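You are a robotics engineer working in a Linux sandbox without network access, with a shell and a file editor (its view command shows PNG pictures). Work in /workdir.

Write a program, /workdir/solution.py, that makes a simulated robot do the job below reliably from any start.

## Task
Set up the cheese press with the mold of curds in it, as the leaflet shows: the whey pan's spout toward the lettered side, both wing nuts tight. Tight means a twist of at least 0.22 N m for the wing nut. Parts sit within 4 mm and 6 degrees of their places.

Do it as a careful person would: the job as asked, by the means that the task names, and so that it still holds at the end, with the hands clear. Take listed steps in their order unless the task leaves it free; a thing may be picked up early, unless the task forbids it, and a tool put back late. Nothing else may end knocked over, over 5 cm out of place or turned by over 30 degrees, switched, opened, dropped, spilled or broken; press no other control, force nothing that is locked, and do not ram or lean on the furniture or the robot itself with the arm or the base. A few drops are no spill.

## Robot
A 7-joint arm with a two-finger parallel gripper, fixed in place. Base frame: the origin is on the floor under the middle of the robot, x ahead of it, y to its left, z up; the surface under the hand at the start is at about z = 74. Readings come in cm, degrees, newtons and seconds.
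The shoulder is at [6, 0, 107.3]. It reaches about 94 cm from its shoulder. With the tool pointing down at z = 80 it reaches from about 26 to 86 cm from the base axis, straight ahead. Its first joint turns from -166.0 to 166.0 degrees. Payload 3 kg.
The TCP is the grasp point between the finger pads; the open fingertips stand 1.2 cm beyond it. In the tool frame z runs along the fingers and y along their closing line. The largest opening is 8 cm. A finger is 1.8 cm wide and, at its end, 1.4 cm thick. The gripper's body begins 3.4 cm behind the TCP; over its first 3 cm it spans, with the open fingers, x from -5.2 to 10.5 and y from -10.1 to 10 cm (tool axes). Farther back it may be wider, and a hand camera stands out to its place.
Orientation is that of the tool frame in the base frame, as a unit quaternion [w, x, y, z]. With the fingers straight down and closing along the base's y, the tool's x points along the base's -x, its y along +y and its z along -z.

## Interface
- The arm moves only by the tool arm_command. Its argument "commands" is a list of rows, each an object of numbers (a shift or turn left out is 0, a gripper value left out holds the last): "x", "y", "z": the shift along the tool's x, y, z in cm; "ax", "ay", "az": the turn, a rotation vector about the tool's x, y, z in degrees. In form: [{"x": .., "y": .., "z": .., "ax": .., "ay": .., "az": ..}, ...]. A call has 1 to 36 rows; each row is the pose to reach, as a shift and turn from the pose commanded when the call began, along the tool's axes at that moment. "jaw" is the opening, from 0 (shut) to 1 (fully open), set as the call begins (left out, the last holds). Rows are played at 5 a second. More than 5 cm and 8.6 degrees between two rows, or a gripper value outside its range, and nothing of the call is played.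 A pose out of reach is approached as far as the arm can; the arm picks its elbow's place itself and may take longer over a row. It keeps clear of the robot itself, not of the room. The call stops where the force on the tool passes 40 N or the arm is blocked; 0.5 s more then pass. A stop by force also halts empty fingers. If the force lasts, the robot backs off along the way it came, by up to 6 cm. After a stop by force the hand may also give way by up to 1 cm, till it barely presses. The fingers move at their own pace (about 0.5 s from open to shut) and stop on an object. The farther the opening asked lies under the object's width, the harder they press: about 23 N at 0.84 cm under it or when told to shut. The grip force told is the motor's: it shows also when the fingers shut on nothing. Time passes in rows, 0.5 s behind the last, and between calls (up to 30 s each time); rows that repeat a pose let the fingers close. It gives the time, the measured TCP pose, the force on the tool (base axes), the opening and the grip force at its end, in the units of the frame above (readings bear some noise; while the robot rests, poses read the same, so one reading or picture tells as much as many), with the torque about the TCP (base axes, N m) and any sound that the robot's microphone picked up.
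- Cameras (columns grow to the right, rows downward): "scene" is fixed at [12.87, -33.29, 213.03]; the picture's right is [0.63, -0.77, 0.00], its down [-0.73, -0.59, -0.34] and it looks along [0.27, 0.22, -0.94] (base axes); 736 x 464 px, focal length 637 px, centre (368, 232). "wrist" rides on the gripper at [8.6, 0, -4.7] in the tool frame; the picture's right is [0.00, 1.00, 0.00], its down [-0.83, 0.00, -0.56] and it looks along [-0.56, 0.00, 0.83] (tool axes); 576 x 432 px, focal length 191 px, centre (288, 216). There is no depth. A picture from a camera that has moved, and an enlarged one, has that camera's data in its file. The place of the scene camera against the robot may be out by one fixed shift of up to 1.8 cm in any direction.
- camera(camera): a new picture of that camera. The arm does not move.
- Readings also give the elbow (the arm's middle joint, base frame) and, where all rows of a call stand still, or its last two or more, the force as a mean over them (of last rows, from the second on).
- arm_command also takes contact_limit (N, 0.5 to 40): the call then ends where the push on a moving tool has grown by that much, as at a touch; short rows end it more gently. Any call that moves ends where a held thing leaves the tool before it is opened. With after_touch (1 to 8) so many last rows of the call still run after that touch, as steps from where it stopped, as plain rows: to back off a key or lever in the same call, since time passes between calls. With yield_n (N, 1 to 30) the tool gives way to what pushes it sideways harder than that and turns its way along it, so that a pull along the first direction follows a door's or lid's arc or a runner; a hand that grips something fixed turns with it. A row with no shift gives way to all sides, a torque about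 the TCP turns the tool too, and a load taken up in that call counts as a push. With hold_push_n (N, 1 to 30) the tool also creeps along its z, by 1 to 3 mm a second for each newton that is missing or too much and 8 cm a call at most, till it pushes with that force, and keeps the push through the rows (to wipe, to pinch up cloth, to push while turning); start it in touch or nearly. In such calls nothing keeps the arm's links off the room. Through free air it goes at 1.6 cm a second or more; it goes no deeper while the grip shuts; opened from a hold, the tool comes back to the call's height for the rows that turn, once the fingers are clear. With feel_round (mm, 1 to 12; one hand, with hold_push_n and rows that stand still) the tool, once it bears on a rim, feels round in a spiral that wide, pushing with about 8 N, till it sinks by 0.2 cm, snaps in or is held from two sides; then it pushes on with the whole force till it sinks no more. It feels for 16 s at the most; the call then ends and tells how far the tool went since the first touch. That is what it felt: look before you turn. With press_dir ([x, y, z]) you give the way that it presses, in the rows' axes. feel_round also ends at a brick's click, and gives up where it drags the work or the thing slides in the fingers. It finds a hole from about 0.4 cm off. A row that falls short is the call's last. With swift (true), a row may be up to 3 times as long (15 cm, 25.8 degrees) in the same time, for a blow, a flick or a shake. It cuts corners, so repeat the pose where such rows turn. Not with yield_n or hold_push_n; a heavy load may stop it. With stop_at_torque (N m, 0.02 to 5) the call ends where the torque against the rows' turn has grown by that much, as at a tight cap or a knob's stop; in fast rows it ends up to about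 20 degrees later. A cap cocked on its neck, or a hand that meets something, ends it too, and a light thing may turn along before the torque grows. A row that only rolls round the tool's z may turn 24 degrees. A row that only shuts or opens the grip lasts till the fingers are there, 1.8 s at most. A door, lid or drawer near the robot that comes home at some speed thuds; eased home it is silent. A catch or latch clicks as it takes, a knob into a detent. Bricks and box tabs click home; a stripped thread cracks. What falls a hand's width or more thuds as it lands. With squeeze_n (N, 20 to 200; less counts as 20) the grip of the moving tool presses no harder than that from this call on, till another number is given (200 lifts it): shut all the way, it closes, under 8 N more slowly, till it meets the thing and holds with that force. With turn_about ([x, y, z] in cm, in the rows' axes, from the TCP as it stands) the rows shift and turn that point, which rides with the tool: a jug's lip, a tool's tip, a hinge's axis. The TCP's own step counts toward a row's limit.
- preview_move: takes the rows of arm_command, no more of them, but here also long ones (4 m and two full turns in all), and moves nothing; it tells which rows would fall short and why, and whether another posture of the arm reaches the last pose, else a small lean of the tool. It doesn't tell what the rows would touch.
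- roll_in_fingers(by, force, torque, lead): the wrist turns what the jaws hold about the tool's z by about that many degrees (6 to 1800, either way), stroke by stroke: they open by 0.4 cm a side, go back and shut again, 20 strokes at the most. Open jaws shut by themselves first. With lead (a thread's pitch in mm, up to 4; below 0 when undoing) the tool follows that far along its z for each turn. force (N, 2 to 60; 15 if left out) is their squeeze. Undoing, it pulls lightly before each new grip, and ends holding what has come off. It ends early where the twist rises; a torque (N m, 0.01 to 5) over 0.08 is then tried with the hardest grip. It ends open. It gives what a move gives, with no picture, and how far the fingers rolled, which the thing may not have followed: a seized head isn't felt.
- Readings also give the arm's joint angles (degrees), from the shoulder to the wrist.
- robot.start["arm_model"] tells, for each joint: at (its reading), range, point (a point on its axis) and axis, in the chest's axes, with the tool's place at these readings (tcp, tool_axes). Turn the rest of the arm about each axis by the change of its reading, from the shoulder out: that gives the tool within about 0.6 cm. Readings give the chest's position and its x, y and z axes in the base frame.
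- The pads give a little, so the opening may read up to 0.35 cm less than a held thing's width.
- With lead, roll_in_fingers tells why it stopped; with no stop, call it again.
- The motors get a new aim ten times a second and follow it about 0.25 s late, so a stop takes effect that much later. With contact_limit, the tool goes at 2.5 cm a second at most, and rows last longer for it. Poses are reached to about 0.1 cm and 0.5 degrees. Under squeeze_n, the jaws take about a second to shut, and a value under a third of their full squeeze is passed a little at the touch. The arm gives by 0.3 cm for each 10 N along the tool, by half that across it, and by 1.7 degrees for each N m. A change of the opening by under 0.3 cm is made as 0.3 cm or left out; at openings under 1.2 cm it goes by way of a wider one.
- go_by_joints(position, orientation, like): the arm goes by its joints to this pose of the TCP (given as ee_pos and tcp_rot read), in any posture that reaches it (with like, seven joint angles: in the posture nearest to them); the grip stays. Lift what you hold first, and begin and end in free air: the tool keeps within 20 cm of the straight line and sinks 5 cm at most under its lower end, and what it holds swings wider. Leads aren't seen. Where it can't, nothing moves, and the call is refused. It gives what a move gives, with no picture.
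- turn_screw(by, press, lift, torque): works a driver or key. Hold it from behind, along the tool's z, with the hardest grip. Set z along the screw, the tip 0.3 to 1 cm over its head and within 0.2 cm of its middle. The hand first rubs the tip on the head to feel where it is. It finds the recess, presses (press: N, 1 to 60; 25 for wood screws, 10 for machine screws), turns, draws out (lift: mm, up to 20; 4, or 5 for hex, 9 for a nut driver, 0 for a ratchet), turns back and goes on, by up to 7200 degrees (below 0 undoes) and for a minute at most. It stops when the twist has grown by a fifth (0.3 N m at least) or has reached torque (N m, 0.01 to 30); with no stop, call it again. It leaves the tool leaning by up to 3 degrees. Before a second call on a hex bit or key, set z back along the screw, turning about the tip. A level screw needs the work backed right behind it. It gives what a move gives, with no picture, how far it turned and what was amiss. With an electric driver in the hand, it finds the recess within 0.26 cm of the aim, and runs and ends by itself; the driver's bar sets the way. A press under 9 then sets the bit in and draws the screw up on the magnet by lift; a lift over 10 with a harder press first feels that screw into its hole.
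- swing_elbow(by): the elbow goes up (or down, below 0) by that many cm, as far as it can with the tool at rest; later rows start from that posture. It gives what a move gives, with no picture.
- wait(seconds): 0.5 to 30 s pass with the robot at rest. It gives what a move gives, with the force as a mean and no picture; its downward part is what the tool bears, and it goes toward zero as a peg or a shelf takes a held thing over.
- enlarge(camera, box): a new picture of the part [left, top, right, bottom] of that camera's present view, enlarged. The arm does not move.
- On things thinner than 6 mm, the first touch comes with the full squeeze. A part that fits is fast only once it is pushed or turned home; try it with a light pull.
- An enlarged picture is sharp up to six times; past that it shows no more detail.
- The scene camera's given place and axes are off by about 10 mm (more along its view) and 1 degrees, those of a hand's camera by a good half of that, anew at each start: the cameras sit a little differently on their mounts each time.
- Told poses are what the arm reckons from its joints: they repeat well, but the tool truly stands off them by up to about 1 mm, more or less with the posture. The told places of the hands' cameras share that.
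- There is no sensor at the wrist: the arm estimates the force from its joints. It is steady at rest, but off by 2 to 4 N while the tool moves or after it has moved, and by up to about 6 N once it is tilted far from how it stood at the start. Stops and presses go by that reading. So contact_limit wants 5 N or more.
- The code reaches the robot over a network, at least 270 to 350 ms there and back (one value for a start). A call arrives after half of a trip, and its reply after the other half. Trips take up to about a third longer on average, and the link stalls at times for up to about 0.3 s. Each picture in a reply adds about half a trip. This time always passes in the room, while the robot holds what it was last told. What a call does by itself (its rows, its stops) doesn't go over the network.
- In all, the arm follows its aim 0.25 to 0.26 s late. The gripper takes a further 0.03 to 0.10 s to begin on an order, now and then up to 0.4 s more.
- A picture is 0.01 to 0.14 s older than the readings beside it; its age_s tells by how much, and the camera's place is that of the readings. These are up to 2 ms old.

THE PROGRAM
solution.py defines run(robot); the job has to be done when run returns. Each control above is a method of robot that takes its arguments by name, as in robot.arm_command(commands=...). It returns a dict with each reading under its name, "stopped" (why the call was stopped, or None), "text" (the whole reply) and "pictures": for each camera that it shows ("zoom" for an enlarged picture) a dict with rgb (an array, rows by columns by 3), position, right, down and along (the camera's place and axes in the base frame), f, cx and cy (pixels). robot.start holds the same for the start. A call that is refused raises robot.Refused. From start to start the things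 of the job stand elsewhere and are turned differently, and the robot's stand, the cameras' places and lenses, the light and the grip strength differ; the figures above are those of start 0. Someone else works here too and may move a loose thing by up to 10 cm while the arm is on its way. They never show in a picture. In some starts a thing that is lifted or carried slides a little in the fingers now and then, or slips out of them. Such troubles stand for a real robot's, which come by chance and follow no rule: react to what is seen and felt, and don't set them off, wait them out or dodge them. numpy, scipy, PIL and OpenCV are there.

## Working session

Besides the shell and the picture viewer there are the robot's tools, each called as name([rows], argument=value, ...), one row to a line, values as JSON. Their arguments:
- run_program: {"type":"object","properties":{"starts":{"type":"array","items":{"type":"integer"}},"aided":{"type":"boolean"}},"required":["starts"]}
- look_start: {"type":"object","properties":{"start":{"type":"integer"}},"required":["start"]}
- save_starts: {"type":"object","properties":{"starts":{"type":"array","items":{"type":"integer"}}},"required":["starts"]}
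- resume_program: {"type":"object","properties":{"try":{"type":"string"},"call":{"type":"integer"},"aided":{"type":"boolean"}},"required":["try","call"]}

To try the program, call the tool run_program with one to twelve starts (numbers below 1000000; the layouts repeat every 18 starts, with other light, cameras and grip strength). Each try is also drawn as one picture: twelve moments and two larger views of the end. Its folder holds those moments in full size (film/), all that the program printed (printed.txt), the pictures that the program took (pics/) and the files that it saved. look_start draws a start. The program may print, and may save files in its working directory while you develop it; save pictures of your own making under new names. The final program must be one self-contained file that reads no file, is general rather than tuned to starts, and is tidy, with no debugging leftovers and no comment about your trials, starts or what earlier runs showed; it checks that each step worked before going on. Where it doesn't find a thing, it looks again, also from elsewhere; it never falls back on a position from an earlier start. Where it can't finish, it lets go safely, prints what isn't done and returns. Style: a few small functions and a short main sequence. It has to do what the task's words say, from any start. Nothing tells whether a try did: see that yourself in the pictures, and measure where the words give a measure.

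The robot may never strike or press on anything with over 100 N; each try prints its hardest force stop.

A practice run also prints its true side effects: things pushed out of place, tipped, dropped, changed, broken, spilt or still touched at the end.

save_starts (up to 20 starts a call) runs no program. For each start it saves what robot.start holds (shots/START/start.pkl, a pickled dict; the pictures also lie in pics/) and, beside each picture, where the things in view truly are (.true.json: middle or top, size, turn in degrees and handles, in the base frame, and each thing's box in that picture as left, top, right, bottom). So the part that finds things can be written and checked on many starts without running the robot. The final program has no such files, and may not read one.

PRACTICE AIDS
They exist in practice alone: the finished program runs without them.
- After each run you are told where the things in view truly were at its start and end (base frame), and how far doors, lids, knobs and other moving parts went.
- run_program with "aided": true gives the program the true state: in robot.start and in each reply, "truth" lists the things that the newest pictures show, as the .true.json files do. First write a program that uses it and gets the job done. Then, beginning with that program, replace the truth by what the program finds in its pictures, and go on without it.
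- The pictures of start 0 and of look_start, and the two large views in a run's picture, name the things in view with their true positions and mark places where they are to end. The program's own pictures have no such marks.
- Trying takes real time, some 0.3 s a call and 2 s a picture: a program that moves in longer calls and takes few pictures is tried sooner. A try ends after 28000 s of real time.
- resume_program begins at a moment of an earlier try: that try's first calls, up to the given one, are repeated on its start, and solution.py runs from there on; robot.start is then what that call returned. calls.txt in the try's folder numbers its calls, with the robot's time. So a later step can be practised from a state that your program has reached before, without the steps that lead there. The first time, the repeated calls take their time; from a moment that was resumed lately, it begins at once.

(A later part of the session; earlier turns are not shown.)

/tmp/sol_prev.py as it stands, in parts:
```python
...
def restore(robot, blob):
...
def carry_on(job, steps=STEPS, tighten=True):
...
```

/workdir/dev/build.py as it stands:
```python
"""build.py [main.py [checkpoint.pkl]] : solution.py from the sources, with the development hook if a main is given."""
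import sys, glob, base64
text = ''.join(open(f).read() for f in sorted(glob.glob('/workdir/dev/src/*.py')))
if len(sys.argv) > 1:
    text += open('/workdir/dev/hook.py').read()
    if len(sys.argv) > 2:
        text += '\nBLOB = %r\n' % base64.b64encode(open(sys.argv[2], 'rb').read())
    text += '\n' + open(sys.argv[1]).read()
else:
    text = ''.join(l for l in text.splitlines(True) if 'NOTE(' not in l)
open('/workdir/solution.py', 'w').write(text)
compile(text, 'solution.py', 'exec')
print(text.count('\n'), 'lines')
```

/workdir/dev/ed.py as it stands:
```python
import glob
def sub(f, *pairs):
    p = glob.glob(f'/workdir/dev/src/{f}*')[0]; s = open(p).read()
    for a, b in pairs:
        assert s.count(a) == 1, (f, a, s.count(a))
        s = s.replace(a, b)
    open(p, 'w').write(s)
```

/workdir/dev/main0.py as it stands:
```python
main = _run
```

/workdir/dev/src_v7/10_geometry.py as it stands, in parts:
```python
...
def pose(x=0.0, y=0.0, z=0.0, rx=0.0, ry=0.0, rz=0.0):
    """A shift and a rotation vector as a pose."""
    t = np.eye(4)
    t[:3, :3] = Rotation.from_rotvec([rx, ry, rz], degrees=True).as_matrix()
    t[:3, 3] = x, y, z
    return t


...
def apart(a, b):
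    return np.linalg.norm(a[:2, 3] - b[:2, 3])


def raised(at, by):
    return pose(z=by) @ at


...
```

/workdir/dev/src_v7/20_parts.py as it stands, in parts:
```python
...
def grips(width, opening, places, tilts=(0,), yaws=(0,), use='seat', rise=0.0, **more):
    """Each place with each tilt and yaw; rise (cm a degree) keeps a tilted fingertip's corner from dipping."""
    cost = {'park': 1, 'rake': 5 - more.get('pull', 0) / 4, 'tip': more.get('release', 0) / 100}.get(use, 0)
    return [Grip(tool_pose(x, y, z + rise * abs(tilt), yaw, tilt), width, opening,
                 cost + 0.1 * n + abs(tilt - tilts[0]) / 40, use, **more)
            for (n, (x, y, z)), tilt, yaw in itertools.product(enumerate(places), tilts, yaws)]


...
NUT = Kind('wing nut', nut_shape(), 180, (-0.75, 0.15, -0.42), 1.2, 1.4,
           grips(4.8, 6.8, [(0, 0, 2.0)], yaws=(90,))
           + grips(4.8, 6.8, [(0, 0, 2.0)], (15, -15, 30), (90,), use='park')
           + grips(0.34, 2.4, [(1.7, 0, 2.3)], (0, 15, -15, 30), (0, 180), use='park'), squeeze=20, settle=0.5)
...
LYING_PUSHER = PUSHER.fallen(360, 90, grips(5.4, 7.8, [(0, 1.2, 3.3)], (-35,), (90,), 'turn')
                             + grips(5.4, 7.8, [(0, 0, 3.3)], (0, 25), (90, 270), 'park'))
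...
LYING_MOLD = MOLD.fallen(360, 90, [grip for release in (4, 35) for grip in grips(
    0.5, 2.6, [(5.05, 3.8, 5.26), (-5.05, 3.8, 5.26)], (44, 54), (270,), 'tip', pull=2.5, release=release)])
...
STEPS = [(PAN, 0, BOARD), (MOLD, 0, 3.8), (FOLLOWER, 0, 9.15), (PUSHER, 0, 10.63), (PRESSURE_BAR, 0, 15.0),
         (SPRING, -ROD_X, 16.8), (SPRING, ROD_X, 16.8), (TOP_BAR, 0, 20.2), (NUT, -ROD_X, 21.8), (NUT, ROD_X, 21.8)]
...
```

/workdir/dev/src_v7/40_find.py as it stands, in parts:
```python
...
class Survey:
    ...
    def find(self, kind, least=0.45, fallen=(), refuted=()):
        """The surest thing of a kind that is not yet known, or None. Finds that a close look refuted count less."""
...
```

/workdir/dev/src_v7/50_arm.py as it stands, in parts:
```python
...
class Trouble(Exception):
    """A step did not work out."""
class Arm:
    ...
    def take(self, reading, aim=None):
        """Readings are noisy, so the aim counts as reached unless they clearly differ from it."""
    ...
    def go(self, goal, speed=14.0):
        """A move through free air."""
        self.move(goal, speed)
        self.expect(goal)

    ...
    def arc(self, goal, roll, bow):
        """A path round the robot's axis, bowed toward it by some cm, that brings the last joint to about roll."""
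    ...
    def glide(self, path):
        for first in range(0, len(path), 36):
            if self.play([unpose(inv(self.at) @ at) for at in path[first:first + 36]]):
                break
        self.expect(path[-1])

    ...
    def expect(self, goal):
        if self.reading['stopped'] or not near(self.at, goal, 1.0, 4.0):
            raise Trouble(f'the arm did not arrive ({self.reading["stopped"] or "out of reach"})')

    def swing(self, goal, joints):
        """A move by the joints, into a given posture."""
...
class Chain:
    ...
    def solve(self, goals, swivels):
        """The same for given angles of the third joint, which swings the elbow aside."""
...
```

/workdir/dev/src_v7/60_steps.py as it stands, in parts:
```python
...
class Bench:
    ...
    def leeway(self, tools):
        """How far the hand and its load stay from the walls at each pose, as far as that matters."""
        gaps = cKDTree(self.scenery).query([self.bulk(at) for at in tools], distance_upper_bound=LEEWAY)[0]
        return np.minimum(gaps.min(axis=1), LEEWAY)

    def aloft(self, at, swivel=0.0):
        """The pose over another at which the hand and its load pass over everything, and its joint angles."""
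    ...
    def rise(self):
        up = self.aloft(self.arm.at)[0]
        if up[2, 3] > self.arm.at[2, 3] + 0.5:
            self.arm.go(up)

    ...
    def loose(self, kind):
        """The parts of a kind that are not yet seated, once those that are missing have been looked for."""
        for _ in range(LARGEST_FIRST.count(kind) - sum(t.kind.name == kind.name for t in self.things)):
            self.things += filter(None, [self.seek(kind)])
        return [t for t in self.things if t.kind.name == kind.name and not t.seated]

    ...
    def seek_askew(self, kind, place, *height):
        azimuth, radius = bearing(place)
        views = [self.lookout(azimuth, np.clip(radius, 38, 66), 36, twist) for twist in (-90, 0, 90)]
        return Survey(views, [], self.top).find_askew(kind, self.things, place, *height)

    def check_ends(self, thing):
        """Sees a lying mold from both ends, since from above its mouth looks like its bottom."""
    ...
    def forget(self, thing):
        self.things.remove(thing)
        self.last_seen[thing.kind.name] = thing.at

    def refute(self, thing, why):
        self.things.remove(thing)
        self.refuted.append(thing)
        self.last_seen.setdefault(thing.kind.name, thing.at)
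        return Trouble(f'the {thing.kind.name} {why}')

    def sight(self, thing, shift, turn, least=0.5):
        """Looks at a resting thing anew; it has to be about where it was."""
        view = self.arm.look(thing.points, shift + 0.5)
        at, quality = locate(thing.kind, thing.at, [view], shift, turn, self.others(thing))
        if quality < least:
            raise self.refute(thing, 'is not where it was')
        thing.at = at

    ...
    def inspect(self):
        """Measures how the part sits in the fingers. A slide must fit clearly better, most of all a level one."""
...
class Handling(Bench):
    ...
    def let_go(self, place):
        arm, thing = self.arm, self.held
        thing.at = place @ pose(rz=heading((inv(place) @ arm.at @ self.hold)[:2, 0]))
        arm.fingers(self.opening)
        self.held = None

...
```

```bash
cd /workdir/dev; python3 - <<'EOF'
from ed import sub
sub('20',
('''    """A way to take a part: to 'seat' it, 'park' it in a better place or 'rake' it nearer.
''','''    """A way to take a part: to 'seat' it, 'park' it in a better place, 'pinch' it out of a corner or 'rake' it nearer.
'''),
('''    cost = {'park': 1, 'rake': 5 - more.get('pull', 0) / 4, 'tip': more.get('release', 0) / 100}.get(use, 0)
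''','''    cost = {'park': 1, 'pinch': 4, 'rake': 5 - more.get('pull', 0) / 4, 'tip': more.get('release', 0) / 100}.get(use, 0)
'''),
('''def bar_grips(width, height):''','''def pinches(opening):
    """Rough grips from all sides for a small fallen part, which shifts in them as they shut."""
    return grips(0, opening, [(0, 0, 1.45)], (0, 20, 35), range(0, 360, 30), 'pinch', 0.008)


def bar_grips(width, height):'''),
('''    squeeze: int = 200
''','''    vivid: float = 1.0  # the same for a close look, against what other parts show there
    squeeze: int = 200
'''),
('''(0, 20), (90, 270), use='park'))
''','''(0, 20), (90, 270), use='park'), vivid=0.6)
'''),
('''0, (0.1, -0.04, 0.07), 4.0, 1.9, grips(0.35, 2.6, [(0, 5.08, 7.6)], (0, 15, 30), (0, 180)))''',
 '''0, (0.1, -0.04, 0.07), 4.0, 1.9, grips(0.35, 2.6, [(0, 5.08, 7.6)], (0, 15, 30), (0, 180)), vivid=0.6)'''),
('''(0, 20, 35), use='park'), 0.7)''','''(0, 20, 35), use='park') + pinches(5.6), 0.7)'''),
('''(0, 12), (90, 270), 'park'))''','''(0, 12), (90, 270), 'park') + pinches(6.4))'''),
('''(0, 15, 30), (90,), 'park'))
LYING_PUSHER''','''(0, 15, 30), (90,), 'park') + pinches(6.4))
LYING_PUSHER'''))
sub('50',
('''        """A move by the joints, into a given posture."""
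        x, y, z, w = Rotation.from_matrix(goal[:3, :3]).as_quat().tolist()
        try:
            reading = self.robot.go_by_joints(position=(goal[:3, 3] - self.bias).tolist(), orientation=[w, x, y, z],
                                              like=joints.tolist())
        except self.robot.Refused as refusal:
            raise Trouble(f'the arm cannot go there ({refusal})') from None
        self.take(reading, goal)
        self.expect(goal)
''','''        """A move by the joints, into a given posture, if the robot finds a way."""
        x, y, z, w = Rotation.from_matrix(goal[:3, :3]).as_quat().tolist()
        with contextlib.suppress(self.robot.Refused):
            self.take(self.robot.go_by_joints(position=(goal[:3, 3] - self.bias).tolist(), orientation=[w, x, y, z],
                                              like=joints.tolist()), goal)
            self.expect(goal)
'''))
sub('60',
('''        """Up and across, to the air over a pose."""
        arm = self.arm
        self.rise()
        goal, joints = self.aloft(at, swivel)
        paths = [arm.arc(goal, joints[6], bow) for bow in (0, 8, 16, 24)]
        arm.glide(max(paths, key=lambda path: self.leeway(path).min()))
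        while abs(arm.joints[2] - swivel) > 10:
            before = arm.joints[2]
            arm.swing(goal, self.chain.solve(goal[None], [before + np.clip(swivel - before, -30, 30)])[0][0])
            if abs(arm.joints[2] - swivel) > abs(before - swivel) - 5:
                break
''','''        """Up and across, to the air over a pose. An elbow that stands aside would drift far out on the way."""
        arm = self.arm
        self.rise()
        goal, joints = self.aloft(at, swivel)
        if apart(arm.at, goal) > 10:
            self.set_elbow(arm.at, 0, 20)
        paths = [arm.arc(goal, joints[6], bow) for bow in (0, 8, 16, 24)]
        arm.glide(max(paths, key=lambda path: self.leeway(path).min()))
        self.set_elbow(goal, swivel, 10)

    def set_elbow(self, at, swivel, slack):
        """Swings the third joint to an angle, in steps that keep the tool near its pose."""
        arm = self.arm
        for most in 30, 30, 18, 40:
            if abs(off := swivel - arm.joints[2]) > slack:
                arm.swing(at, self.chain.solve(at[None], [arm.joints[2] + np.clip(off, -most, most)])[0][0])
        if abs(swivel - arm.joints[2]) > 30:
            raise Trouble('the elbow does not swing into place')
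'''),
('''            if thing := surveys[-1].find(kind, 0.45, fallen, self.refuted):
                if thing.kind is LYING_MOLD:
                    self.check_ends(thing)
''','''            thing = surveys[-1].find(kind, 0.45, fallen, self.refuted)
            if thing and (thing.kind is not LYING_MOLD or self.check_ends(thing)):
'''),
('''            if thing := self.seek_askew(kind, *place):
                return thing
''','''            if thing := self.seek_askew(kind, *place):
                return thing
        self.refuted.clear()
'''),
('''"""Sees a lying mold from both ends, since from above its mouth looks like its bottom."""''',
 '''"""Sees a lying mold from both ends, since from above they look alike. Gives whether it is one."""'''),
('''        thing.at = max(found, key=lambda f: f[1])[0]
''','''        thing.at, quality = max(found, key=lambda f: f[1])
        return quality > 0.25
'''),
('''        if quality < least:
            raise self.refute(thing, 'is not where it was')''','''        if quality < least * thing.kind.vivid:
            raise self.refute(thing, 'is not where it was')'''),
('''        self.sight(thing, 1.5, 12, 0.4)
''','''        care = 0.5 if grip.use == 'pinch' else 1
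        self.sight(thing, 1.5, 12, 0.4 * care)
'''),
('''        self.sight(thing, 0.5, 4, 0.55)
''','''        self.sight(thing, 0.5, 4, 0.55 * care)
'''),
('''        if abs(arm.width - grip.width) > min(0.45, grip.width / 2):
''','''        if not arm.holds or grip.use != 'pinch' and abs(arm.width - grip.width) > min(0.45, grip.width / 2):
'''),
('''        arm.go(raised(arm.at, 3), 6)
        self.inspect()
''','''        arm.go(raised(arm.at, 3), 6)
        if grip.use != 'pinch':
            self.inspect()
'''),
('''        self.let_go(place)
        if kind.name in self.last_seen:
''','''        self.let_go(place)
        self.tried.update(grip for grip in kind.grips if grip.use in ('park', 'pinch'))
        if kind.name in self.last_seen:
'''))
EOF
cd ..; awk 'length>120' dev/src/*.py; grep -a "ends" runs/0[3-5]*/log.txt | head -20; grep -an "^> seek wing nut" -B1 runs/054_start124/log.txt | head -3
cat > dev/main18.py <<'EOF'
def main(robot):
    job = restore(robot, BLOB)
    job.forget(job.loose(NUT)[0])
    carry_on(job, STEPS[9:])
EOF
python3 dev/build.py dev/main18.py runs/054_start124/cp_run_down9.pkl
```

```text
runs/040_start79/log.txt: ends [0.6679147481918335, 0.567756712436676]
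runs/041_start79/log.txt: ends [0.5974805355072021, 0.49683257937431335]
runs/054_start111/log.txt: ends [0.13888967037200928, 0.1401194930076599]
runs/054_start111/log.txt: ends [0.134201779961586, 0.18087886273860931]
runs/054_start111/log.txt: ends [0.13967759907245636, 0.15674768388271332]
runs/054_start111/log.txt: ends [0.13069719076156616, 0.1565154790878296]
runs/054_start111/log.txt: ends [0.1354377120733261, 0.15318544209003448]
runs/054_start111/log.txt: ends [0.14938651025295258, 0.17081455886363983]
runs/054_start111/log.txt: ends [0.15274351835250854, 0.17099538445472717]
runs/054_start111/log.txt: ends [0.13669414818286896, 0.12882331013679504]
runs/054_start111/log.txt: ends [0.14661824703216553, 0.14518912136554718]
runs/054_start111/log.txt: ends [0.14247271418571472, 0.1710212230682373]
runs/054_start111/log.txt: ends [0.15208491683006287, 0.17248283326625824]
runs/054_start111/log.txt: ends [0.1288420706987381, 0.16420146822929382]
runs/054_start111/log.txt: ends [0.14146773517131805, 0.18729941546916962]
runs/054_start111/log.txt: ends [0.14905136823654175, 0.1693466603755951]
507-   #418 903s arm 2 [0. 0. 0. 0. 0. 0.] {'jaw': 0.85} -> [ 70.27  14.85 104.78] F [-0.1  0.9  0.9] M [ 0.01 -0.1  -0.06] w 6.8 0.0 45  
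508:> seek wing nut
--
1763 lines
```

resume_program(try="054_start124", call=418, aided=true)

```text
start 124: the program ran to its end; ended at 1593 s after 287 calls; force stops 0; side effects: none; picture: runs/055_start124/film.png
truly, at the start (base frame, cm): cheese press middle [41.8, 34.3, 85.5], turned 25.0 degrees; whey pan middle [23.9, 48.7, 75.0], turned -68.0 degrees; cheese mold middle [54.3, 15.4, 78.1], turned -35.0 degrees; follower disc middle [68.3, 0.4, 75.6], turned -163.0 degrees; pusher block middle [13.3, 63.3, 76.2], turned 134.0 degrees; pressure bar middle [43.9, 75.8, 74.9], turned 140.0 degrees; press spring middle [54.2, 49.8, 75.7], turned 137.0 degrees; top bar middle [40.7, 64.9, 74.8], turned -48.0 degrees; wing nut middle [65.9, 24.7, 75.2], turned 107.0 degrees; wing nut middle [70.3, 14.9, 75.2], turned 56.0 degrees
truly, at the end (base frame, cm): cheese press middle [41.8, 34.3, 85.5], turned 25.0 degrees; whey pan middle [42.7, 32.7, 78.4], turned 25.0 degrees; cheese mold middle [42.0, 34.1, 81.8], turned -6.0 degrees; follower disc middle [42.0, 34.1, 84.8], turned -105.0 degrees; pusher block middle [42.0, 34.1, 86.7], turned 98.0 degrees; pressure bar middle [41.9, 34.0, 89.8], turned -155.0 degrees; press spring middle [33.4, 29.9, 92.4], turned -2.0 degrees; press spring middle [50.4, 38.1, 92.4], turned 162.0 degrees; top bar middle [41.9, 34.0, 94.9], turned -154.0 degrees; wing nut middle [33.3, 30.0, 96.9], turned 128.0 degrees; wing nut middle [50.5, 38.1, 96.9], turned 38.0 degrees
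Again: the arm did not arrive (stopped in row 9: the held thing left the tool; the commanded pose is now the measured one).
DONE
```

```bash
cd /workdir; grep -av "^   #" runs/055_start124/log.txt | head -48 | cut -c1-200; grep -a "^twist" runs/055_start124/log.txt | tail -4
```

```text
> seek wing nut
 SURVEY 1
 FIND wing nut LYING1 [77.25 29.42] -83 err 0.26 TRUE [([33.3, 30.0, 97.1], 0), ([77.5, 29.5, 75.0], 93)] 0
> reach wing nut g34 pinch cost 11.6 sw 0
 fit p9 wing nut q 0.45 at [77.47 29.46 74.  ] tilt 0.0 moved [-0.01  0.01  0.    0.    0.   -0.87] err [-0.03 -0.04  0.9 ] -1.5 true tilt 93
 fit p10 wing nut q 0.4 at [77.13 29.29 74.  ] tilt 0.0 moved [ 0.02 -0.05  0.   -0.    0.   -1.3 ] err [-0.37 -0.21  0.9 ] -6.8 true tilt 93
> park
> recover 
> seek wing nut
 SURVEY 2
 FIND wing nut LYING1 [18.09 62.92] 168 err 0.29 TRUE [([33.3, 30.0, 97.1], 0), ([17.9, 62.7, 74.7], 116)] 0
> reach wing nut g0 turn cost 6.6 sw 0
 fit p18 wing nut q 0.78 at [18.05 62.95 74.  ] tilt 0.0 moved [-0.04 -0.03  0.   -0.   -0.   -0.17] err [0.15 0.25 0.8 ] -0.7 true tilt 116
 fit p19 wing nut q 0.76 at [18.03 62.97 74.  ] tilt 0.0 moved [ 0.02 -0.01  0.    0.   -0.   -0.43] err [0.13 0.27 0.8 ] -1.1 true tilt 116
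 fit p20 wing nut q 0.66 at [18.06 62.96 76.98] tilt 0.54 moved [ 0.02 -0.03  0.02  0.16 -0.53  0.02] err [0.16 0.26 0.88] -2.2 true tilt 116
 fit p20 wing nut q 0.87 at [18.08 63.01 76.99] tilt 6.2 moved [-0.02 -0.03  0.01  0.31 -0.55 -1.16] err [0.18 0.31 0.89] -1.2 true tilt 116
> park
!! 1035.5 Again: the arm did not arrive (stopped in row 9: the held thing left the tool; the commanded pose is now the measured one). | truth []
> recover 
> seek wing nut
 SURVEY 3
 FIND wing nut LYING1 [62.44  3.97] 150 err 0.3 TRUE [([33.3, 30.0, 97.1], 0), ([62.3, 3.7, 74.7], 116)] 0
> reach wing nut g0 turn cost 6.8 sw 0
 fit p28 wing nut q 0.87 at [62.48  3.9  74.  ] tilt 0.0 moved [ 0.02 -0.05  0.   -0.    0.    0.23] err [0.18 0.2  0.8 ] -0.1 true tilt 116
 fit p29 wing nut q 0.73 at [62.42  3.93 74.  ] tilt 0.0 moved [-0.04  0.    0.   -0.   -0.   -1.14] err [0.12 0.23 0.8 ] 0.7 true tilt 116
 fit p30 wing nut q 0.63 at [62.42  3.93 77.03] tilt 0.58 moved [ 0.01 -0.   -0.03 -0.01 -0.58 -0.01] err [0.22 0.23 0.83] 0.7 true tilt 116
 fit p30 wing nut q 0.87 at [62.43  3.92 77.05] tilt 5.83 moved [ 0.15 -0.01 -0.07  0.04 -0.23  0.57] err [0.23 0.22 0.85] 0.2 true tilt 116
> park
> recover 
> seek wing nut
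 SURVEY 4
 FIND wing nut  [66.7   6.86] 134 err 0.11 TRUE [([33.3, 30.0, 97.1], 0), ([66.6, 6.8, 75.2], 0)] 0
> reach wing nut g0 seat cost 0.1 sw 0
 fit p38 wing nut q 0.91 at [66.69  6.82 74.  ] tilt 0.0 moved [-0.02  0.03  0.    0.   -0.    0.63] err [0.09 0.02 0.  ] -0.1 true tilt 0
 fit p39 wing nut q 0.89 at [66.68  6.84 74.  ] tilt 0.0 moved [ 0.02 -0.01  0.    0.   -0.    0.15] err [0.08 0.04 0.  ] 0.1 true tilt 0
 fit p40 wing nut q 0.91 at [66.64  6.85 76.93] tilt 0.17 moved [ 0.01  0.04  0.07 -0.1   0.14 -0.02] err [0.04 0.05 0.03] 0.1 true tilt 0
 fit p40 wing nut q 0.93 at [66.69  6.91 76.86] tilt 0.9 moved [ 0.07  0.04 -0.01 -0.18 -2.62  0.01] err [ 0.09  0.11 -0.04] 0.1 true tilt 0
 fit p41 wing nut q 0.57 at [ 50.56  38.19 103.01] tilt 0.45 moved [-0.03 -0.01 -0.01 -0.3   0.12  0.21] err [ 0.06 -0.01  0.21] 0.2 true tilt 5
 fit p41 wing nut q 0.9 at [ 50.62  38.28 102.94] tilt 3.28 moved [ 0.04 -0.05 -0.08 -3.3   3.04  1.51] err [0.12 0.08 0.14] -1.2 true tilt 5
 fit p42 cheese press q 0.96 at [41.94 34.15 74.  ] tilt 0.0 moved [-0.02 -0.    0.    0.    0.   -0.  ] err [0.04 0.08 0.  ] 0.1 true tilt 0
> start_nut 
 fit p44 other q 0.91 at [50.54 38.18 97.11] tilt 0.0 moved [-0.    0.01 -0.02  0.    0.    0.  ]
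 fit p45 wing nut q 0.89 at [50.49 37.94 99.16] tilt 7.02 moved [ 0.01  0.01 -0.01 -0.26  0.22 -0.02] err [ 0.09 -0.06  0.36] -1.5 true tilt 8
 fit p45 wing nut q 0.88 at [50.53 37.94 99.19] tilt 7.47 moved [ 0.03  0.   -0.03 -0.71  0.74 -0.73] err [ 0.13 -0.06  0.39] -0.8 true tilt 8
seat wing nut -0.05
 fit p46 wing nut q 0.93 at [50.5  38.19 96.45] tilt 0.0 moved [-0.01 -0.05 -0.06  0.    0.    0.59] err [-0.    0.09  0.05] 0.3 true tilt 0
== checkpoint start_nut10 call 113 clock 1169.7 real 250
> run_down 
twist 0.08 95.82
twist 0.62 95.81
twist 0.57 95.76
twist 0.81 95.76
```

```bash
cd /workdir; cp -r dev/src dev/src_v8; python3 dev/build.py dev/main0.py
```

```text
1758 lines
```

run_program(starts=[111,118,122,125,126,127,128,129,130,131,132,133], aided=true)

```text
start 111: the program ran to its end; ended at 2740 s after 1536 calls; force stops 0; side effects: none; picture: runs/056_start111/film.png
truly, at the start (base frame, cm): cheese press middle [22.3, 41.4, 85.5], turned -37.0 degrees; whey pan middle [7.9, 59.4, 75.0], turned -48.0 degrees; cheese mold middle [40.3, 24.9, 78.1], turned 115.0 degrees; follower disc middle [56.0, 16.5, 75.6], turned -11.0 degrees; pusher block middle [0.9, 73.4, 76.2], turned -33.0 degrees; pressure bar middle [12.1, 73.2, 74.9], turned -42.0 degrees; press spring middle [24.5, 60.4, 75.7], turned 139.0 degrees; press spring middle [38.0, 64.2, 75.7], turned 95.0 degrees; top bar middle [27.8, 77.9, 74.8], turned -48.0 degrees; wing nut middle [66.8, 21.4, 75.2], turned 25.0 degrees; wing nut middle [53.3, 36.6, 75.2], turned 126.0 degrees
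truly, at the end (base frame, cm): cheese press middle [21.9, 41.8, 85.5], turned -37.0 degrees; whey pan middle [20.6, 40.2, 78.4], turned -37.0 degrees; cheese mold middle [21.9, 41.8, 81.9], turned 154.0 degrees; follower disc middle [21.9, 41.9, 84.8], turned 35.0 degrees; pusher block middle [21.9, 41.9, 86.8], turned -32.0 degrees; pressure bar middle [21.7, 41.7, 89.9], turned -37.0 degrees; press spring middle [29.2, 36.0, 92.5], turned 118.0 degrees; press spring middle [14.2, 47.2, 92.5], turned 166.0 degrees; top bar middle [21.7, 41.7, 95.0], turned 143.0 degrees; wing nut middle [29.1, 35.5, 97.7], turned -91.0 degrees; wing nut middle [14.2, 47.3, 97.1], turned 74.0 degrees
Again: the arm did not arrive (stopped in row 8: the held thing left the tool; the commanded pose is now the measured one).
Again: the arm did not arrive (stopped in row 6: the held thing left the tool; the commanded pose is now the measured one).
Again: the pusher block is not where it was.
Again: the arm did not arrive (stopped in row 18: the held thing left the tool; the commanded pose is now the measured one).
Again: the pressure bar does not go into its place.
Again: a wing nut is not on its rod.
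Again: the wing nut is not where it was.
Again: the wing nut is not where it was.
Again: the wing nut is not where it was.
Again: the wing nut is not to be seen.
Again: the wing nut is not where it was.
Again: the wing nut is not where it was.
Again: the wing nut is not where it was.
Again: the wing nut is not to be seen.
Again: the wing nut is not where it was.
Again: the wing nut is not where it was.
Again: the wing nut is not where it was.
Again: the wing nut is not where it was.
Again: the wing nut is not to be seen.
Again: the wing nut is not to be seen.
Again: the wing nut is not where it was.
Not done: the wing nut is not in its place.

start 118: the program ran to its end; ended at 1129 s after 520 calls; force stops 0; side effects: none; picture: runs/056_start118/film.png
truly, at the start (base frame, cm): cheese press middle [59.4, 1.7, 85.5], turned -106.0 degrees; whey pan middle [53.6, 35.0, 75.0], turned 139.0 degrees; cheese mold middle [53.4, -30.8, 78.1], turned -32.0 degrees; follower disc middle [75.8, -41.7, 75.6], turned 156.0 degrees; pusher block middle [88.1, 28.1, 76.2], turned -16.0 degrees; pressure bar middle [71.1, 40.4, 74.9], turned 92.0 degrees; press spring middle [79.7, -28.9, 75.7], turned 111.0 degrees; press spring middle [77.2, -7.3, 75.7], turned 132.0 degrees; top bar middle [85.2, 7.7, 74.8], turned -124.0 degrees; wing nut middle [56.4, -48.6, 75.2], turned 110.0 degrees; wing nut middle [51.8, -18.6, 75.2], turned 117.0 degrees
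truly, at the end (base frame, cm): cheese press middle [59.4, 1.7, 85.5], turned -106.0 degrees; whey pan middle [57.5, 2.1, 78.4], turned -106.0 degrees; cheese mold middle [59.2, 1.8, 81.8], turned 28.0 degrees; follower disc middle [59.2, 1.7, 84.8], turned -145.0 degrees; pusher block middle [59.2, 1.7, 86.7], turned 155.0 degrees; pressure bar middle [59.2, 1.8, 89.8], turned -106.0 degrees; press spring middle [56.6, -7.3, 92.4], turned 130.0 degrees; press spring middle [61.6, 10.8, 92.4], turned 144.0 degrees; top bar middle [59.1, 1.8, 94.9], turned 74.0 degrees; wing nut middle [56.6, -7.3, 96.9], turned 170.0 degrees; wing nut middle [61.8, 10.9, 96.9], turned 98.0 degrees
The press is set up and both wing nuts are tight.

start 122: the program ran to its end; ended at 1256 s after 582 calls; force stops 0; side effects: none; picture: runs/056_start122/film.png
truly, at the start (base frame, cm): cheese press middle [45.9, 6.1, 85.5], turned 174.0 degrees; whey pan middle [39.4, 26.6, 75.0], turned -86.0 degrees; cheese mold middle [43.7, -20.5, 78.1], turned -5.0 degrees; follower disc middle [57.9, -40.8, 75.6], turned 117.0 degrees; pusher block middle [34.7, 45.5, 76.2], turned 157.0 degrees; pressure bar middle [53.1, 34.5, 74.9], turned -81.0 degrees; press spring middle [40.9, -9.7, 75.7], turned 162.0 degrees; top bar middle [67.5, 36.2, 74.8], turned -116.0 degrees; wing nut middle [56.4, -8.0, 75.2], turned -143.0 degrees; wing nut middle [54.5, -15.2, 75.2], turned -23.0 degrees
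truly, at the end (base frame, cm): cheese press middle [45.9, 6.0, 85.5], turned 174.0 degrees; whey pan middle [46.1, 8.1, 78.4], turned 174.0 degrees; cheese mold middle [46.0, 6.2, 81.8], turned 35.0 degrees; follower disc middle [45.9, 6.3, 84.8], turned 156.0 degrees; pusher block middle [45.9, 6.3, 86.7], turned 106.0 degrees; pressure bar middle [45.9, 6.4, 89.8], turned 174.0 degrees; press spring middle [55.2, 5.5, 92.4], turned -72.0 degrees; press spring middle [36.4, 7.4, 92.4], turned 155.0 degrees; top bar middle [46.0, 6.4, 94.9], turned 174.0 degrees; wing nut middle [36.4, 7.3, 96.9], turned -172.0 degrees; wing nut middle [55.3, 5.3, 96.9], turned -90.0 degrees
Again: the wing nut is not where it was.
The press is set up and both wing nuts are tight.

start 125: the program ran to its end; ended at 1147 s after 551 calls; force stops 0; side effects: none; picture: runs/056_start125/film.png
truly, at the start (base frame, cm): cheese press middle [44.8, 3.9, 85.5], turned 92.0 degrees; whey pan middle [36.9, 28.8, 75.0], turned 76.0 degrees; cheese mold middle [57.8, -23.1, 78.1], turned 90.0 degrees; follower disc middle [52.7, -44.7, 75.6], turned -94.0 degrees; pusher block middle [47.7, 41.8, 76.2], turned 112.0 degrees; pressure bar middle [71.6, 15.8, 74.9], turned 11.0 degrees; press spring middle [66.8, -15.8, 75.7], turned 80.0 degrees; press spring middle [67.0, -30.3, 75.7], turned 41.0 degrees; top bar middle [60.3, 31.1, 74.8], turned -13.0 degrees; wing nut middle [38.5, -25.8, 75.2], turned 85.0 degrees; wing nut middle [39.8, -44.8, 75.2], turned -167.0 degrees
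truly, at the end (base frame, cm): cheese press middle [44.8, 3.9, 85.5], turned 91.0 degrees; whey pan middle [46.7, 3.9, 78.4], turned 92.0 degrees; cheese mold middle [45.1, 3.9, 81.8], turned 152.0 degrees; follower disc middle [45.1, 3.9, 84.8], turned -18.0 degrees; pusher block middle [45.1, 3.8, 86.7], turned 84.0 degrees; pressure bar middle [44.9, 3.9, 89.8], turned -89.0 degrees; top bar middle [45.0, 3.8, 94.9], turned 92.0 degrees; wing nut middle [45.3, -5.6, 96.9], turned 166.0 degrees; wing nut middle [44.8, 13.4, 96.9], turned -80.0 degrees
The press is set up and both wing nuts are tight.

start 126: the program ran to its end; ended at 1171 s after 544 calls; force stops 0; side effects: none; picture: runs/056_start126/film.png
truly, at the start (base frame, cm): cheese press middle [47.3, 4.0, 85.5], turned -90.0 degrees; whey pan middle [39.8, 31.8, 75.0], turned 33.0 degrees; cheese mold middle [41.9, -18.3, 78.1], turned -29.0 degrees; follower disc middle [40.5, -40.3, 75.6], turned 78.0 degrees; pusher block middle [45.0, 49.0, 76.2], turned 13.0 degrees; pressure bar middle [54.6, 34.6, 74.9], turned -88.0 degrees; press spring middle [34.7, -7.1, 75.7], turned 166.0 degrees; press spring middle [59.7, -9.7, 75.7], turned -70.0 degrees; top bar middle [62.1, 27.2, 74.8], turned -97.0 degrees; wing nut middle [61.0, -21.9, 75.2], turned 139.0 degrees; wing nut middle [58.8, -32.3, 75.2], turned -102.0 degrees; leaflet middle [80.7, -20.7, 87.3], turned -88.0 degrees
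truly, at the end (base frame, cm): cheese press middle [47.2, 4.0, 85.5], turned -90.0 degrees; whey pan middle [45.3, 4.0, 78.4], turned -90.0 degrees; cheese mold middle [47.0, 4.0, 81.8], turned 16.0 degrees; follower disc middle [47.0, 4.0, 84.8], turned 153.0 degrees; pusher block middle [47.0, 4.0, 86.7], turned -32.0 degrees; pressure bar middle [46.9, 4.1, 89.8], turned -90.0 degrees; top bar middle [46.9, 4.1, 94.9], turned -90.0 degrees; wing nut middle [47.0, -5.5, 96.9], turned 166.0 degrees; wing nut middle [47.0, 13.5, 96.9], turned -71.0 degrees
The press is set up and both wing nuts are tight.

start 127: the program ran to its end; ended at 1338 s after 659 calls; force stops 0; side effects: none; picture: runs/056_start127/film.png
truly, at the start (base frame, cm): cheese press middle [36.8, 40.2, 85.5], turned 114.0 degrees; whey pan middle [8.3, 52.9, 75.0], turned -37.0 degrees; cheese mold middle [59.9, 2.0, 78.1], turned -78.0 degrees; follower disc middle [66.6, 23.0, 75.6], turned -134.0 degrees; pusher block middle [2.7, 70.4, 76.2], turned -10.0 degrees; pressure bar middle [14.6, 72.9, 74.9], turned 139.0 degrees; press spring middle [59.3, 31.2, 75.7], turned 116.0 degrees; press spring middle [78.1, 28.3, 75.7], turned 149.0 degrees; top bar middle [37.4, 67.0, 74.8], turned 149.0 degrees; wing nut middle [54.6, 50.8, 75.2], turned 83.0 degrees; wing nut middle [61.9, 37.0, 75.2], turned 87.0 degrees
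truly, at the end (base frame, cm): cheese press middle [36.8, 40.2, 85.5], turned 113.0 degrees; whey pan middle [38.6, 41.1, 78.4], turned 114.0 degrees; cheese mold middle [37.1, 40.4, 81.8], turned -23.0 degrees; follower disc middle [37.2, 40.4, 84.8], turned -108.0 degrees; pusher block middle [37.2, 40.4, 86.7], turned -61.0 degrees; pressure bar middle [36.9, 40.3, 89.8], turned 113.0 degrees; press spring middle [33.1, 48.9, 92.4], turned 141.0 degrees; press spring middle [40.8, 31.7, 92.4], turned 175.0 degrees; top bar middle [36.9, 40.3, 94.9], turned 114.0 degrees; wing nut middle [33.3, 49.0, 96.9], turned 148.0 degrees; wing nut middle [40.8, 31.6, 96.9], turned -140.0 degrees
Again: the arm did not arrive (stopped in row 5: the force on the tool changed by as much as was asked; the commanded pose now lies on the row's line, as far along as the tool got).
Again: the top bar is not where it was.
The press is set up and both wing nuts are tight.

start 128: the program ran to its end; ended at 1542 s after 717 calls; force stops 0; side effects: none; picture: runs/056_start128/film.png
truly, at the start (base frame, cm): cheese press middle [50.6, 43.1, 85.5], turned 131.0 degrees; whey pan middle [24.5, 51.9, 75.0], turned 72.0 degrees; cheese mold middle [53.6, 15.1, 78.1], turned -151.0 degrees; follower disc middle [70.9, 10.3, 75.6], turned 74.0 degrees; pusher block middle [13.2, 71.6, 76.2], turned -19.0 degrees; pressure bar middle [29.3, 69.0, 74.9], turned -44.0 degrees; press spring middle [59.2, 55.3, 75.7], turned 62.0 degrees; press spring middle [48.0, 27.4, 75.7], turned -171.0 degrees; top bar middle [36.8, 78.2, 74.8], turned 138.0 degrees; wing nut middle [78.6, 27.9, 75.2], turned -71.0 degrees; wing nut middle [69.3, 33.0, 75.2], turned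 -81.0 degrees
truly, at the end (base frame, cm): cheese press middle [50.6, 43.0, 85.5], turned 131.0 degrees; whey pan middle [52.1, 44.2, 78.4], turned 131.0 degrees; cheese mold middle [50.9, 43.2, 81.8], turned -92.0 degrees; follower disc middle [50.9, 43.2, 84.8], turned 130.0 degrees; pusher block middle [50.9, 43.2, 86.7], turned -54.0 degrees; pressure bar middle [50.8, 43.2, 89.8], turned -49.0 degrees; press spring middle [44.6, 50.4, 92.4], turned 40.0 degrees; press spring middle [57.0, 36.0, 92.4], turned -174.0 degrees; top bar middle [50.8, 43.2, 94.9], turned -49.0 degrees; wing nut middle [44.6, 50.3, 96.9], turned 50.0 degrees; wing nut middle [57.0, 35.9, 96.9], turned -56.0 degrees
Again: the arm did not arrive (stopped in row 6: the held thing left the tool; the commanded pose is now the measured one).
Again: the arm did not arrive (stopped in row 8: the held thing left the tool; the commanded pose is now the measured one).
Again: the arm did not arrive (stopped in row 8: the held thing left the tool; the commanded pose is now the measured one).
Again: the arm did not arrive (stopped in row 10: the held thing left the tool; the commanded pose is now the measured one).
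The press is set up and both wing nuts are tight.

start 129: the program ran to its end; ended at 1104 s after 525 calls; force stops 0; side effects: none; picture: runs/056_start129/film.png
truly, at the start (base frame, cm): cheese press middle [22.3, 41.4, 85.5], turned -37.0 degrees; whey pan middle [7.9, 59.4, 75.0], turned -48.0 degrees; cheese mold middle [40.3, 24.9, 78.1], turned 115.0 degrees; follower disc middle [56.0, 16.5, 75.6], turned -11.0 degrees; pusher block middle [1.0, 73.4, 76.2], turned -33.0 degrees; pressure bar middle [12.1, 73.1, 74.9], turned -42.0 degrees; press spring middle [24.5, 60.4, 75.7], turned 139.0 degrees; press spring middle [38.0, 64.2, 75.7], turned 95.0 degrees; top bar middle [27.8, 77.8, 74.8], turned -48.0 degrees; wing nut middle [66.8, 21.4, 75.2], turned 25.0 degrees; wing nut middle [53.4, 36.6, 75.2], turned 126.0 degrees; leaflet middle [67.3, 55.3, 87.3], turned -28.0 degrees
truly, at the end (base frame, cm): cheese press middle [22.3, 41.4, 85.5], turned -37.0 degrees; whey pan middle [21.1, 40.0, 78.4], turned -37.0 degrees; cheese mold middle [22.2, 41.3, 81.8], turned 153.0 degrees; follower disc middle [22.3, 41.4, 84.8], turned 42.0 degrees; pusher block middle [22.3, 41.4, 86.7], turned -70.0 degrees; pressure bar middle [22.2, 41.3, 89.8], turned -37.0 degrees; press spring middle [29.7, 35.5, 92.4], turned 117.0 degrees; press spring middle [14.8, 46.9, 92.4], turned 58.0 degrees; top bar middle [22.2, 41.4, 94.9], turned 143.0 degrees; wing nut middle [29.7, 35.5, 96.9], turned -37.0 degrees; wing nut middle [14.6, 47.0, 96.9], turned -103.0 degrees
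The press is set up and both wing nuts are tight.

start 130: the program ran to its end; ended at 1345 s after 630 calls; force stops 0; side effects: none; picture: runs/056_start130/film.png
truly, at the start (base frame, cm): cheese press middle [36.8, 33.0, 85.5], turned -44.0 degrees; whey pan middle [18.7, 47.8, 75.0], turned -31.0 degrees; cheese mold middle [57.5, 22.0, 78.1], turned -26.0 degrees; follower disc middle [56.8, 3.0, 75.6], turned -53.0 degrees; pusher block middle [5.2, 57.0, 76.2], turned -135.0 degrees; pressure bar middle [29.2, 63.1, 74.9], turned -72.0 degrees; press spring middle [33.3, 20.2, 75.7], turned 168.0 degrees; press spring middle [76.0, 2.1, 75.7], turned -33.0 degrees; top bar middle [50.2, 56.3, 74.8], turned -155.0 degrees; wing nut middle [54.0, 36.9, 75.2], turned -154.0 degrees; wing nut middle [69.2, 17.6, 75.2], turned -162.0 degrees
truly, at the end (base frame, cm): cheese press middle [36.8, 33.0, 85.5], turned -44.0 degrees; whey pan middle [35.5, 31.7, 78.4], turned -44.0 degrees; cheese mold middle [36.7, 32.8, 81.8], turned 65.0 degrees; follower disc middle [36.6, 32.8, 84.8], turned 8.0 degrees; pusher block middle [36.6, 32.8, 86.7], turned 175.0 degrees; pressure bar middle [36.5, 32.8, 89.8], turned -44.0 degrees; press spring middle [43.2, 26.2, 92.4], turned 168.0 degrees; press spring middle [30.0, 39.4, 92.4], turned 60.0 degrees; top bar middle [36.5, 32.8, 94.9], turned -44.0 degrees; wing nut middle [43.4, 26.2, 96.9], turned 30.0 degrees; wing nut middle [29.8, 39.5, 96.9], turned 148.0 degrees
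Again: the pusher block is not where it was.
Again: the arm did not arrive (stopped in row 8: the held thing left the tool; the commanded pose is now the measured one).
Again: the arm did not arrive (stopped in row 3: the held thing left the tool; the commanded pose is now the measured one).
Again: the arm did not arrive (stopped in row 10: the held thing left the tool; the commanded pose is now the measured one).
The press is set up and both wing nuts are tight.

start 131: the program ran to its end; ended at 1207 s after 563 calls; force stops 0; side effects: none; picture: runs/056_start131/film.png
truly, at the start (base frame, cm): cheese press middle [35.5, 46.6, 85.5], turned -67.0 degrees; whey pan middle [7.5, 64.5, 75.0], turned 160.0 degrees; cheese mold middle [49.3, 23.3, 78.1], turned -50.0 degrees; follower disc middle [56.4, 11.3, 75.6], turned -22.0 degrees; pusher block middle [-0.2, 76.0, 76.2], turned 41.0 degrees; pressure bar middle [19.3, 73.9, 74.9], turned -50.0 degrees; press spring middle [28.6, 29.2, 75.7], turned 98.0 degrees; press spring middle [42.7, 61.8, 75.7], turned 137.0 degrees; top bar middle [35.9, 78.4, 74.8], turned -22.0 degrees; wing nut middle [60.2, 27.8, 75.2], turned -53.0 degrees; wing nut middle [59.9, 37.5, 75.2], turned 63.0 degrees
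truly, at the end (base frame, cm): cheese press middle [35.5, 46.6, 85.5], turned -67.0 degrees; whey pan middle [33.8, 45.9, 78.4], turned -67.0 degrees; cheese mold middle [35.3, 46.6, 81.8], turned -23.0 degrees; follower disc middle [35.4, 46.7, 84.8], turned 31.0 degrees; pusher block middle [35.4, 46.7, 86.7], turned 4.0 degrees; pressure bar middle [35.4, 46.6, 89.8], turned -67.0 degrees; press spring middle [31.8, 55.2, 92.4], turned 106.0 degrees; press spring middle [39.0, 37.9, 92.4], turned 159.0 degrees; top bar middle [35.3, 46.6, 94.9], turned -67.0 degrees; wing nut middle [31.7, 55.3, 96.9], turned 60.0 degrees; wing nut middle [39.0, 37.7, 96.9], turned 131.0 degrees
The press is set up and both wing nuts are tight.

start 132: the program ran to its end; ended at 1355 s after 639 calls; force stops 0; side effects: none; picture: runs/056_start132/film.png
truly, at the start (base frame, cm): cheese press middle [50.2, -6.4, 85.5], turned -17.0 degrees; whey pan middle [38.5, 24.6, 75.0], turned -83.0 degrees; cheese mold middle [37.1, -45.4, 78.1], turned -97.0 degrees; follower disc middle [54.2, -36.6, 75.6], turned 52.0 degrees; pusher block middle [45.7, 43.2, 76.2], turned 133.0 degrees; pressure bar middle [53.4, 25.2, 74.9], turned -77.0 degrees; press spring middle [32.5, -20.9, 75.7], turned 66.0 degrees; press spring middle [65.6, -33.6, 75.7], turned 168.0 degrees; top bar middle [64.0, 25.9, 74.8], turned 81.0 degrees; wing nut middle [38.7, -23.6, 75.2], turned 65.0 degrees; wing nut middle [52.4, -23.1, 75.2], turned -160.0 degrees
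truly, at the end (base frame, cm): cheese press middle [50.2, -6.4, 85.5], turned -17.0 degrees; whey pan middle [49.7, -8.3, 78.4], turned -17.0 degrees; cheese mold middle [50.2, -6.7, 81.8], turned -55.0 degrees; follower disc middle [50.2, -6.7, 84.8], turned 80.0 degrees; pusher block middle [50.2, -6.7, 86.7], turned 86.0 degrees; pressure bar middle [50.2, -6.7, 89.8], turned 164.0 degrees; top bar middle [50.2, -6.8, 94.9], turned -17.0 degrees; wing nut middle [41.1, -3.9, 96.9], turned 76.0 degrees; wing nut middle [59.3, -9.4, 96.9], turned 168.0 degrees
Again: the spring is not where it was.
The press is set up and both wing nuts are tight.

start 133: the program ran to its end; ended at 1170 s after 545 calls; force stops 0; side effects: none; picture: runs/056_start133/film.png
truly, at the start (base frame, cm): cheese press middle [40.0, 41.8, 85.5], turned -50.0 degrees; whey pan middle [14.8, 55.0, 75.0], turned 60.0 degrees; cheese mold middle [60.5, 21.9, 78.1], turned -128.0 degrees; follower disc middle [65.6, 2.4, 75.6], turned -101.0 degrees; pusher block middle [43.5, 76.2, 76.2], turned 148.0 degrees; pressure bar middle [15.7, 74.1, 74.9], turned -52.0 degrees; press spring middle [57.9, 42.9, 75.7], turned -58.0 degrees; press spring middle [71.1, 12.2, 75.7], turned 57.0 degrees; top bar middle [30.7, 70.5, 74.8], turned -48.0 degrees; wing nut middle [59.5, 51.2, 75.2], turned 35.0 degrees; wing nut middle [75.9, 15.5, 75.2], turned -170.0 degrees
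truly, at the end (base frame, cm): cheese press middle [40.0, 41.8, 85.5], turned -50.0 degrees; whey pan middle [38.6, 40.6, 78.4], turned -50.0 degrees; cheese mold middle [39.8, 41.7, 81.8], turned -89.0 degrees; follower disc middle [39.8, 41.7, 84.8], turned -31.0 degrees; pusher block middle [39.9, 41.7, 86.7], turned -22.0 degrees; pressure bar middle [39.9, 41.7, 89.8], turned -50.0 degrees; press spring middle [45.9, 34.6, 92.4], turned -47.0 degrees; press spring middle [33.7, 48.7, 92.4], turned 113.0 degrees; top bar middle [39.8, 41.8, 94.9], turned -49.0 degrees; wing nut middle [33.7, 48.9, 96.9], turned 54.0 degrees; wing nut middle [45.9, 34.4, 96.9], turned 125.0 degrees
The press is set up and both wing nuts are tight.
```

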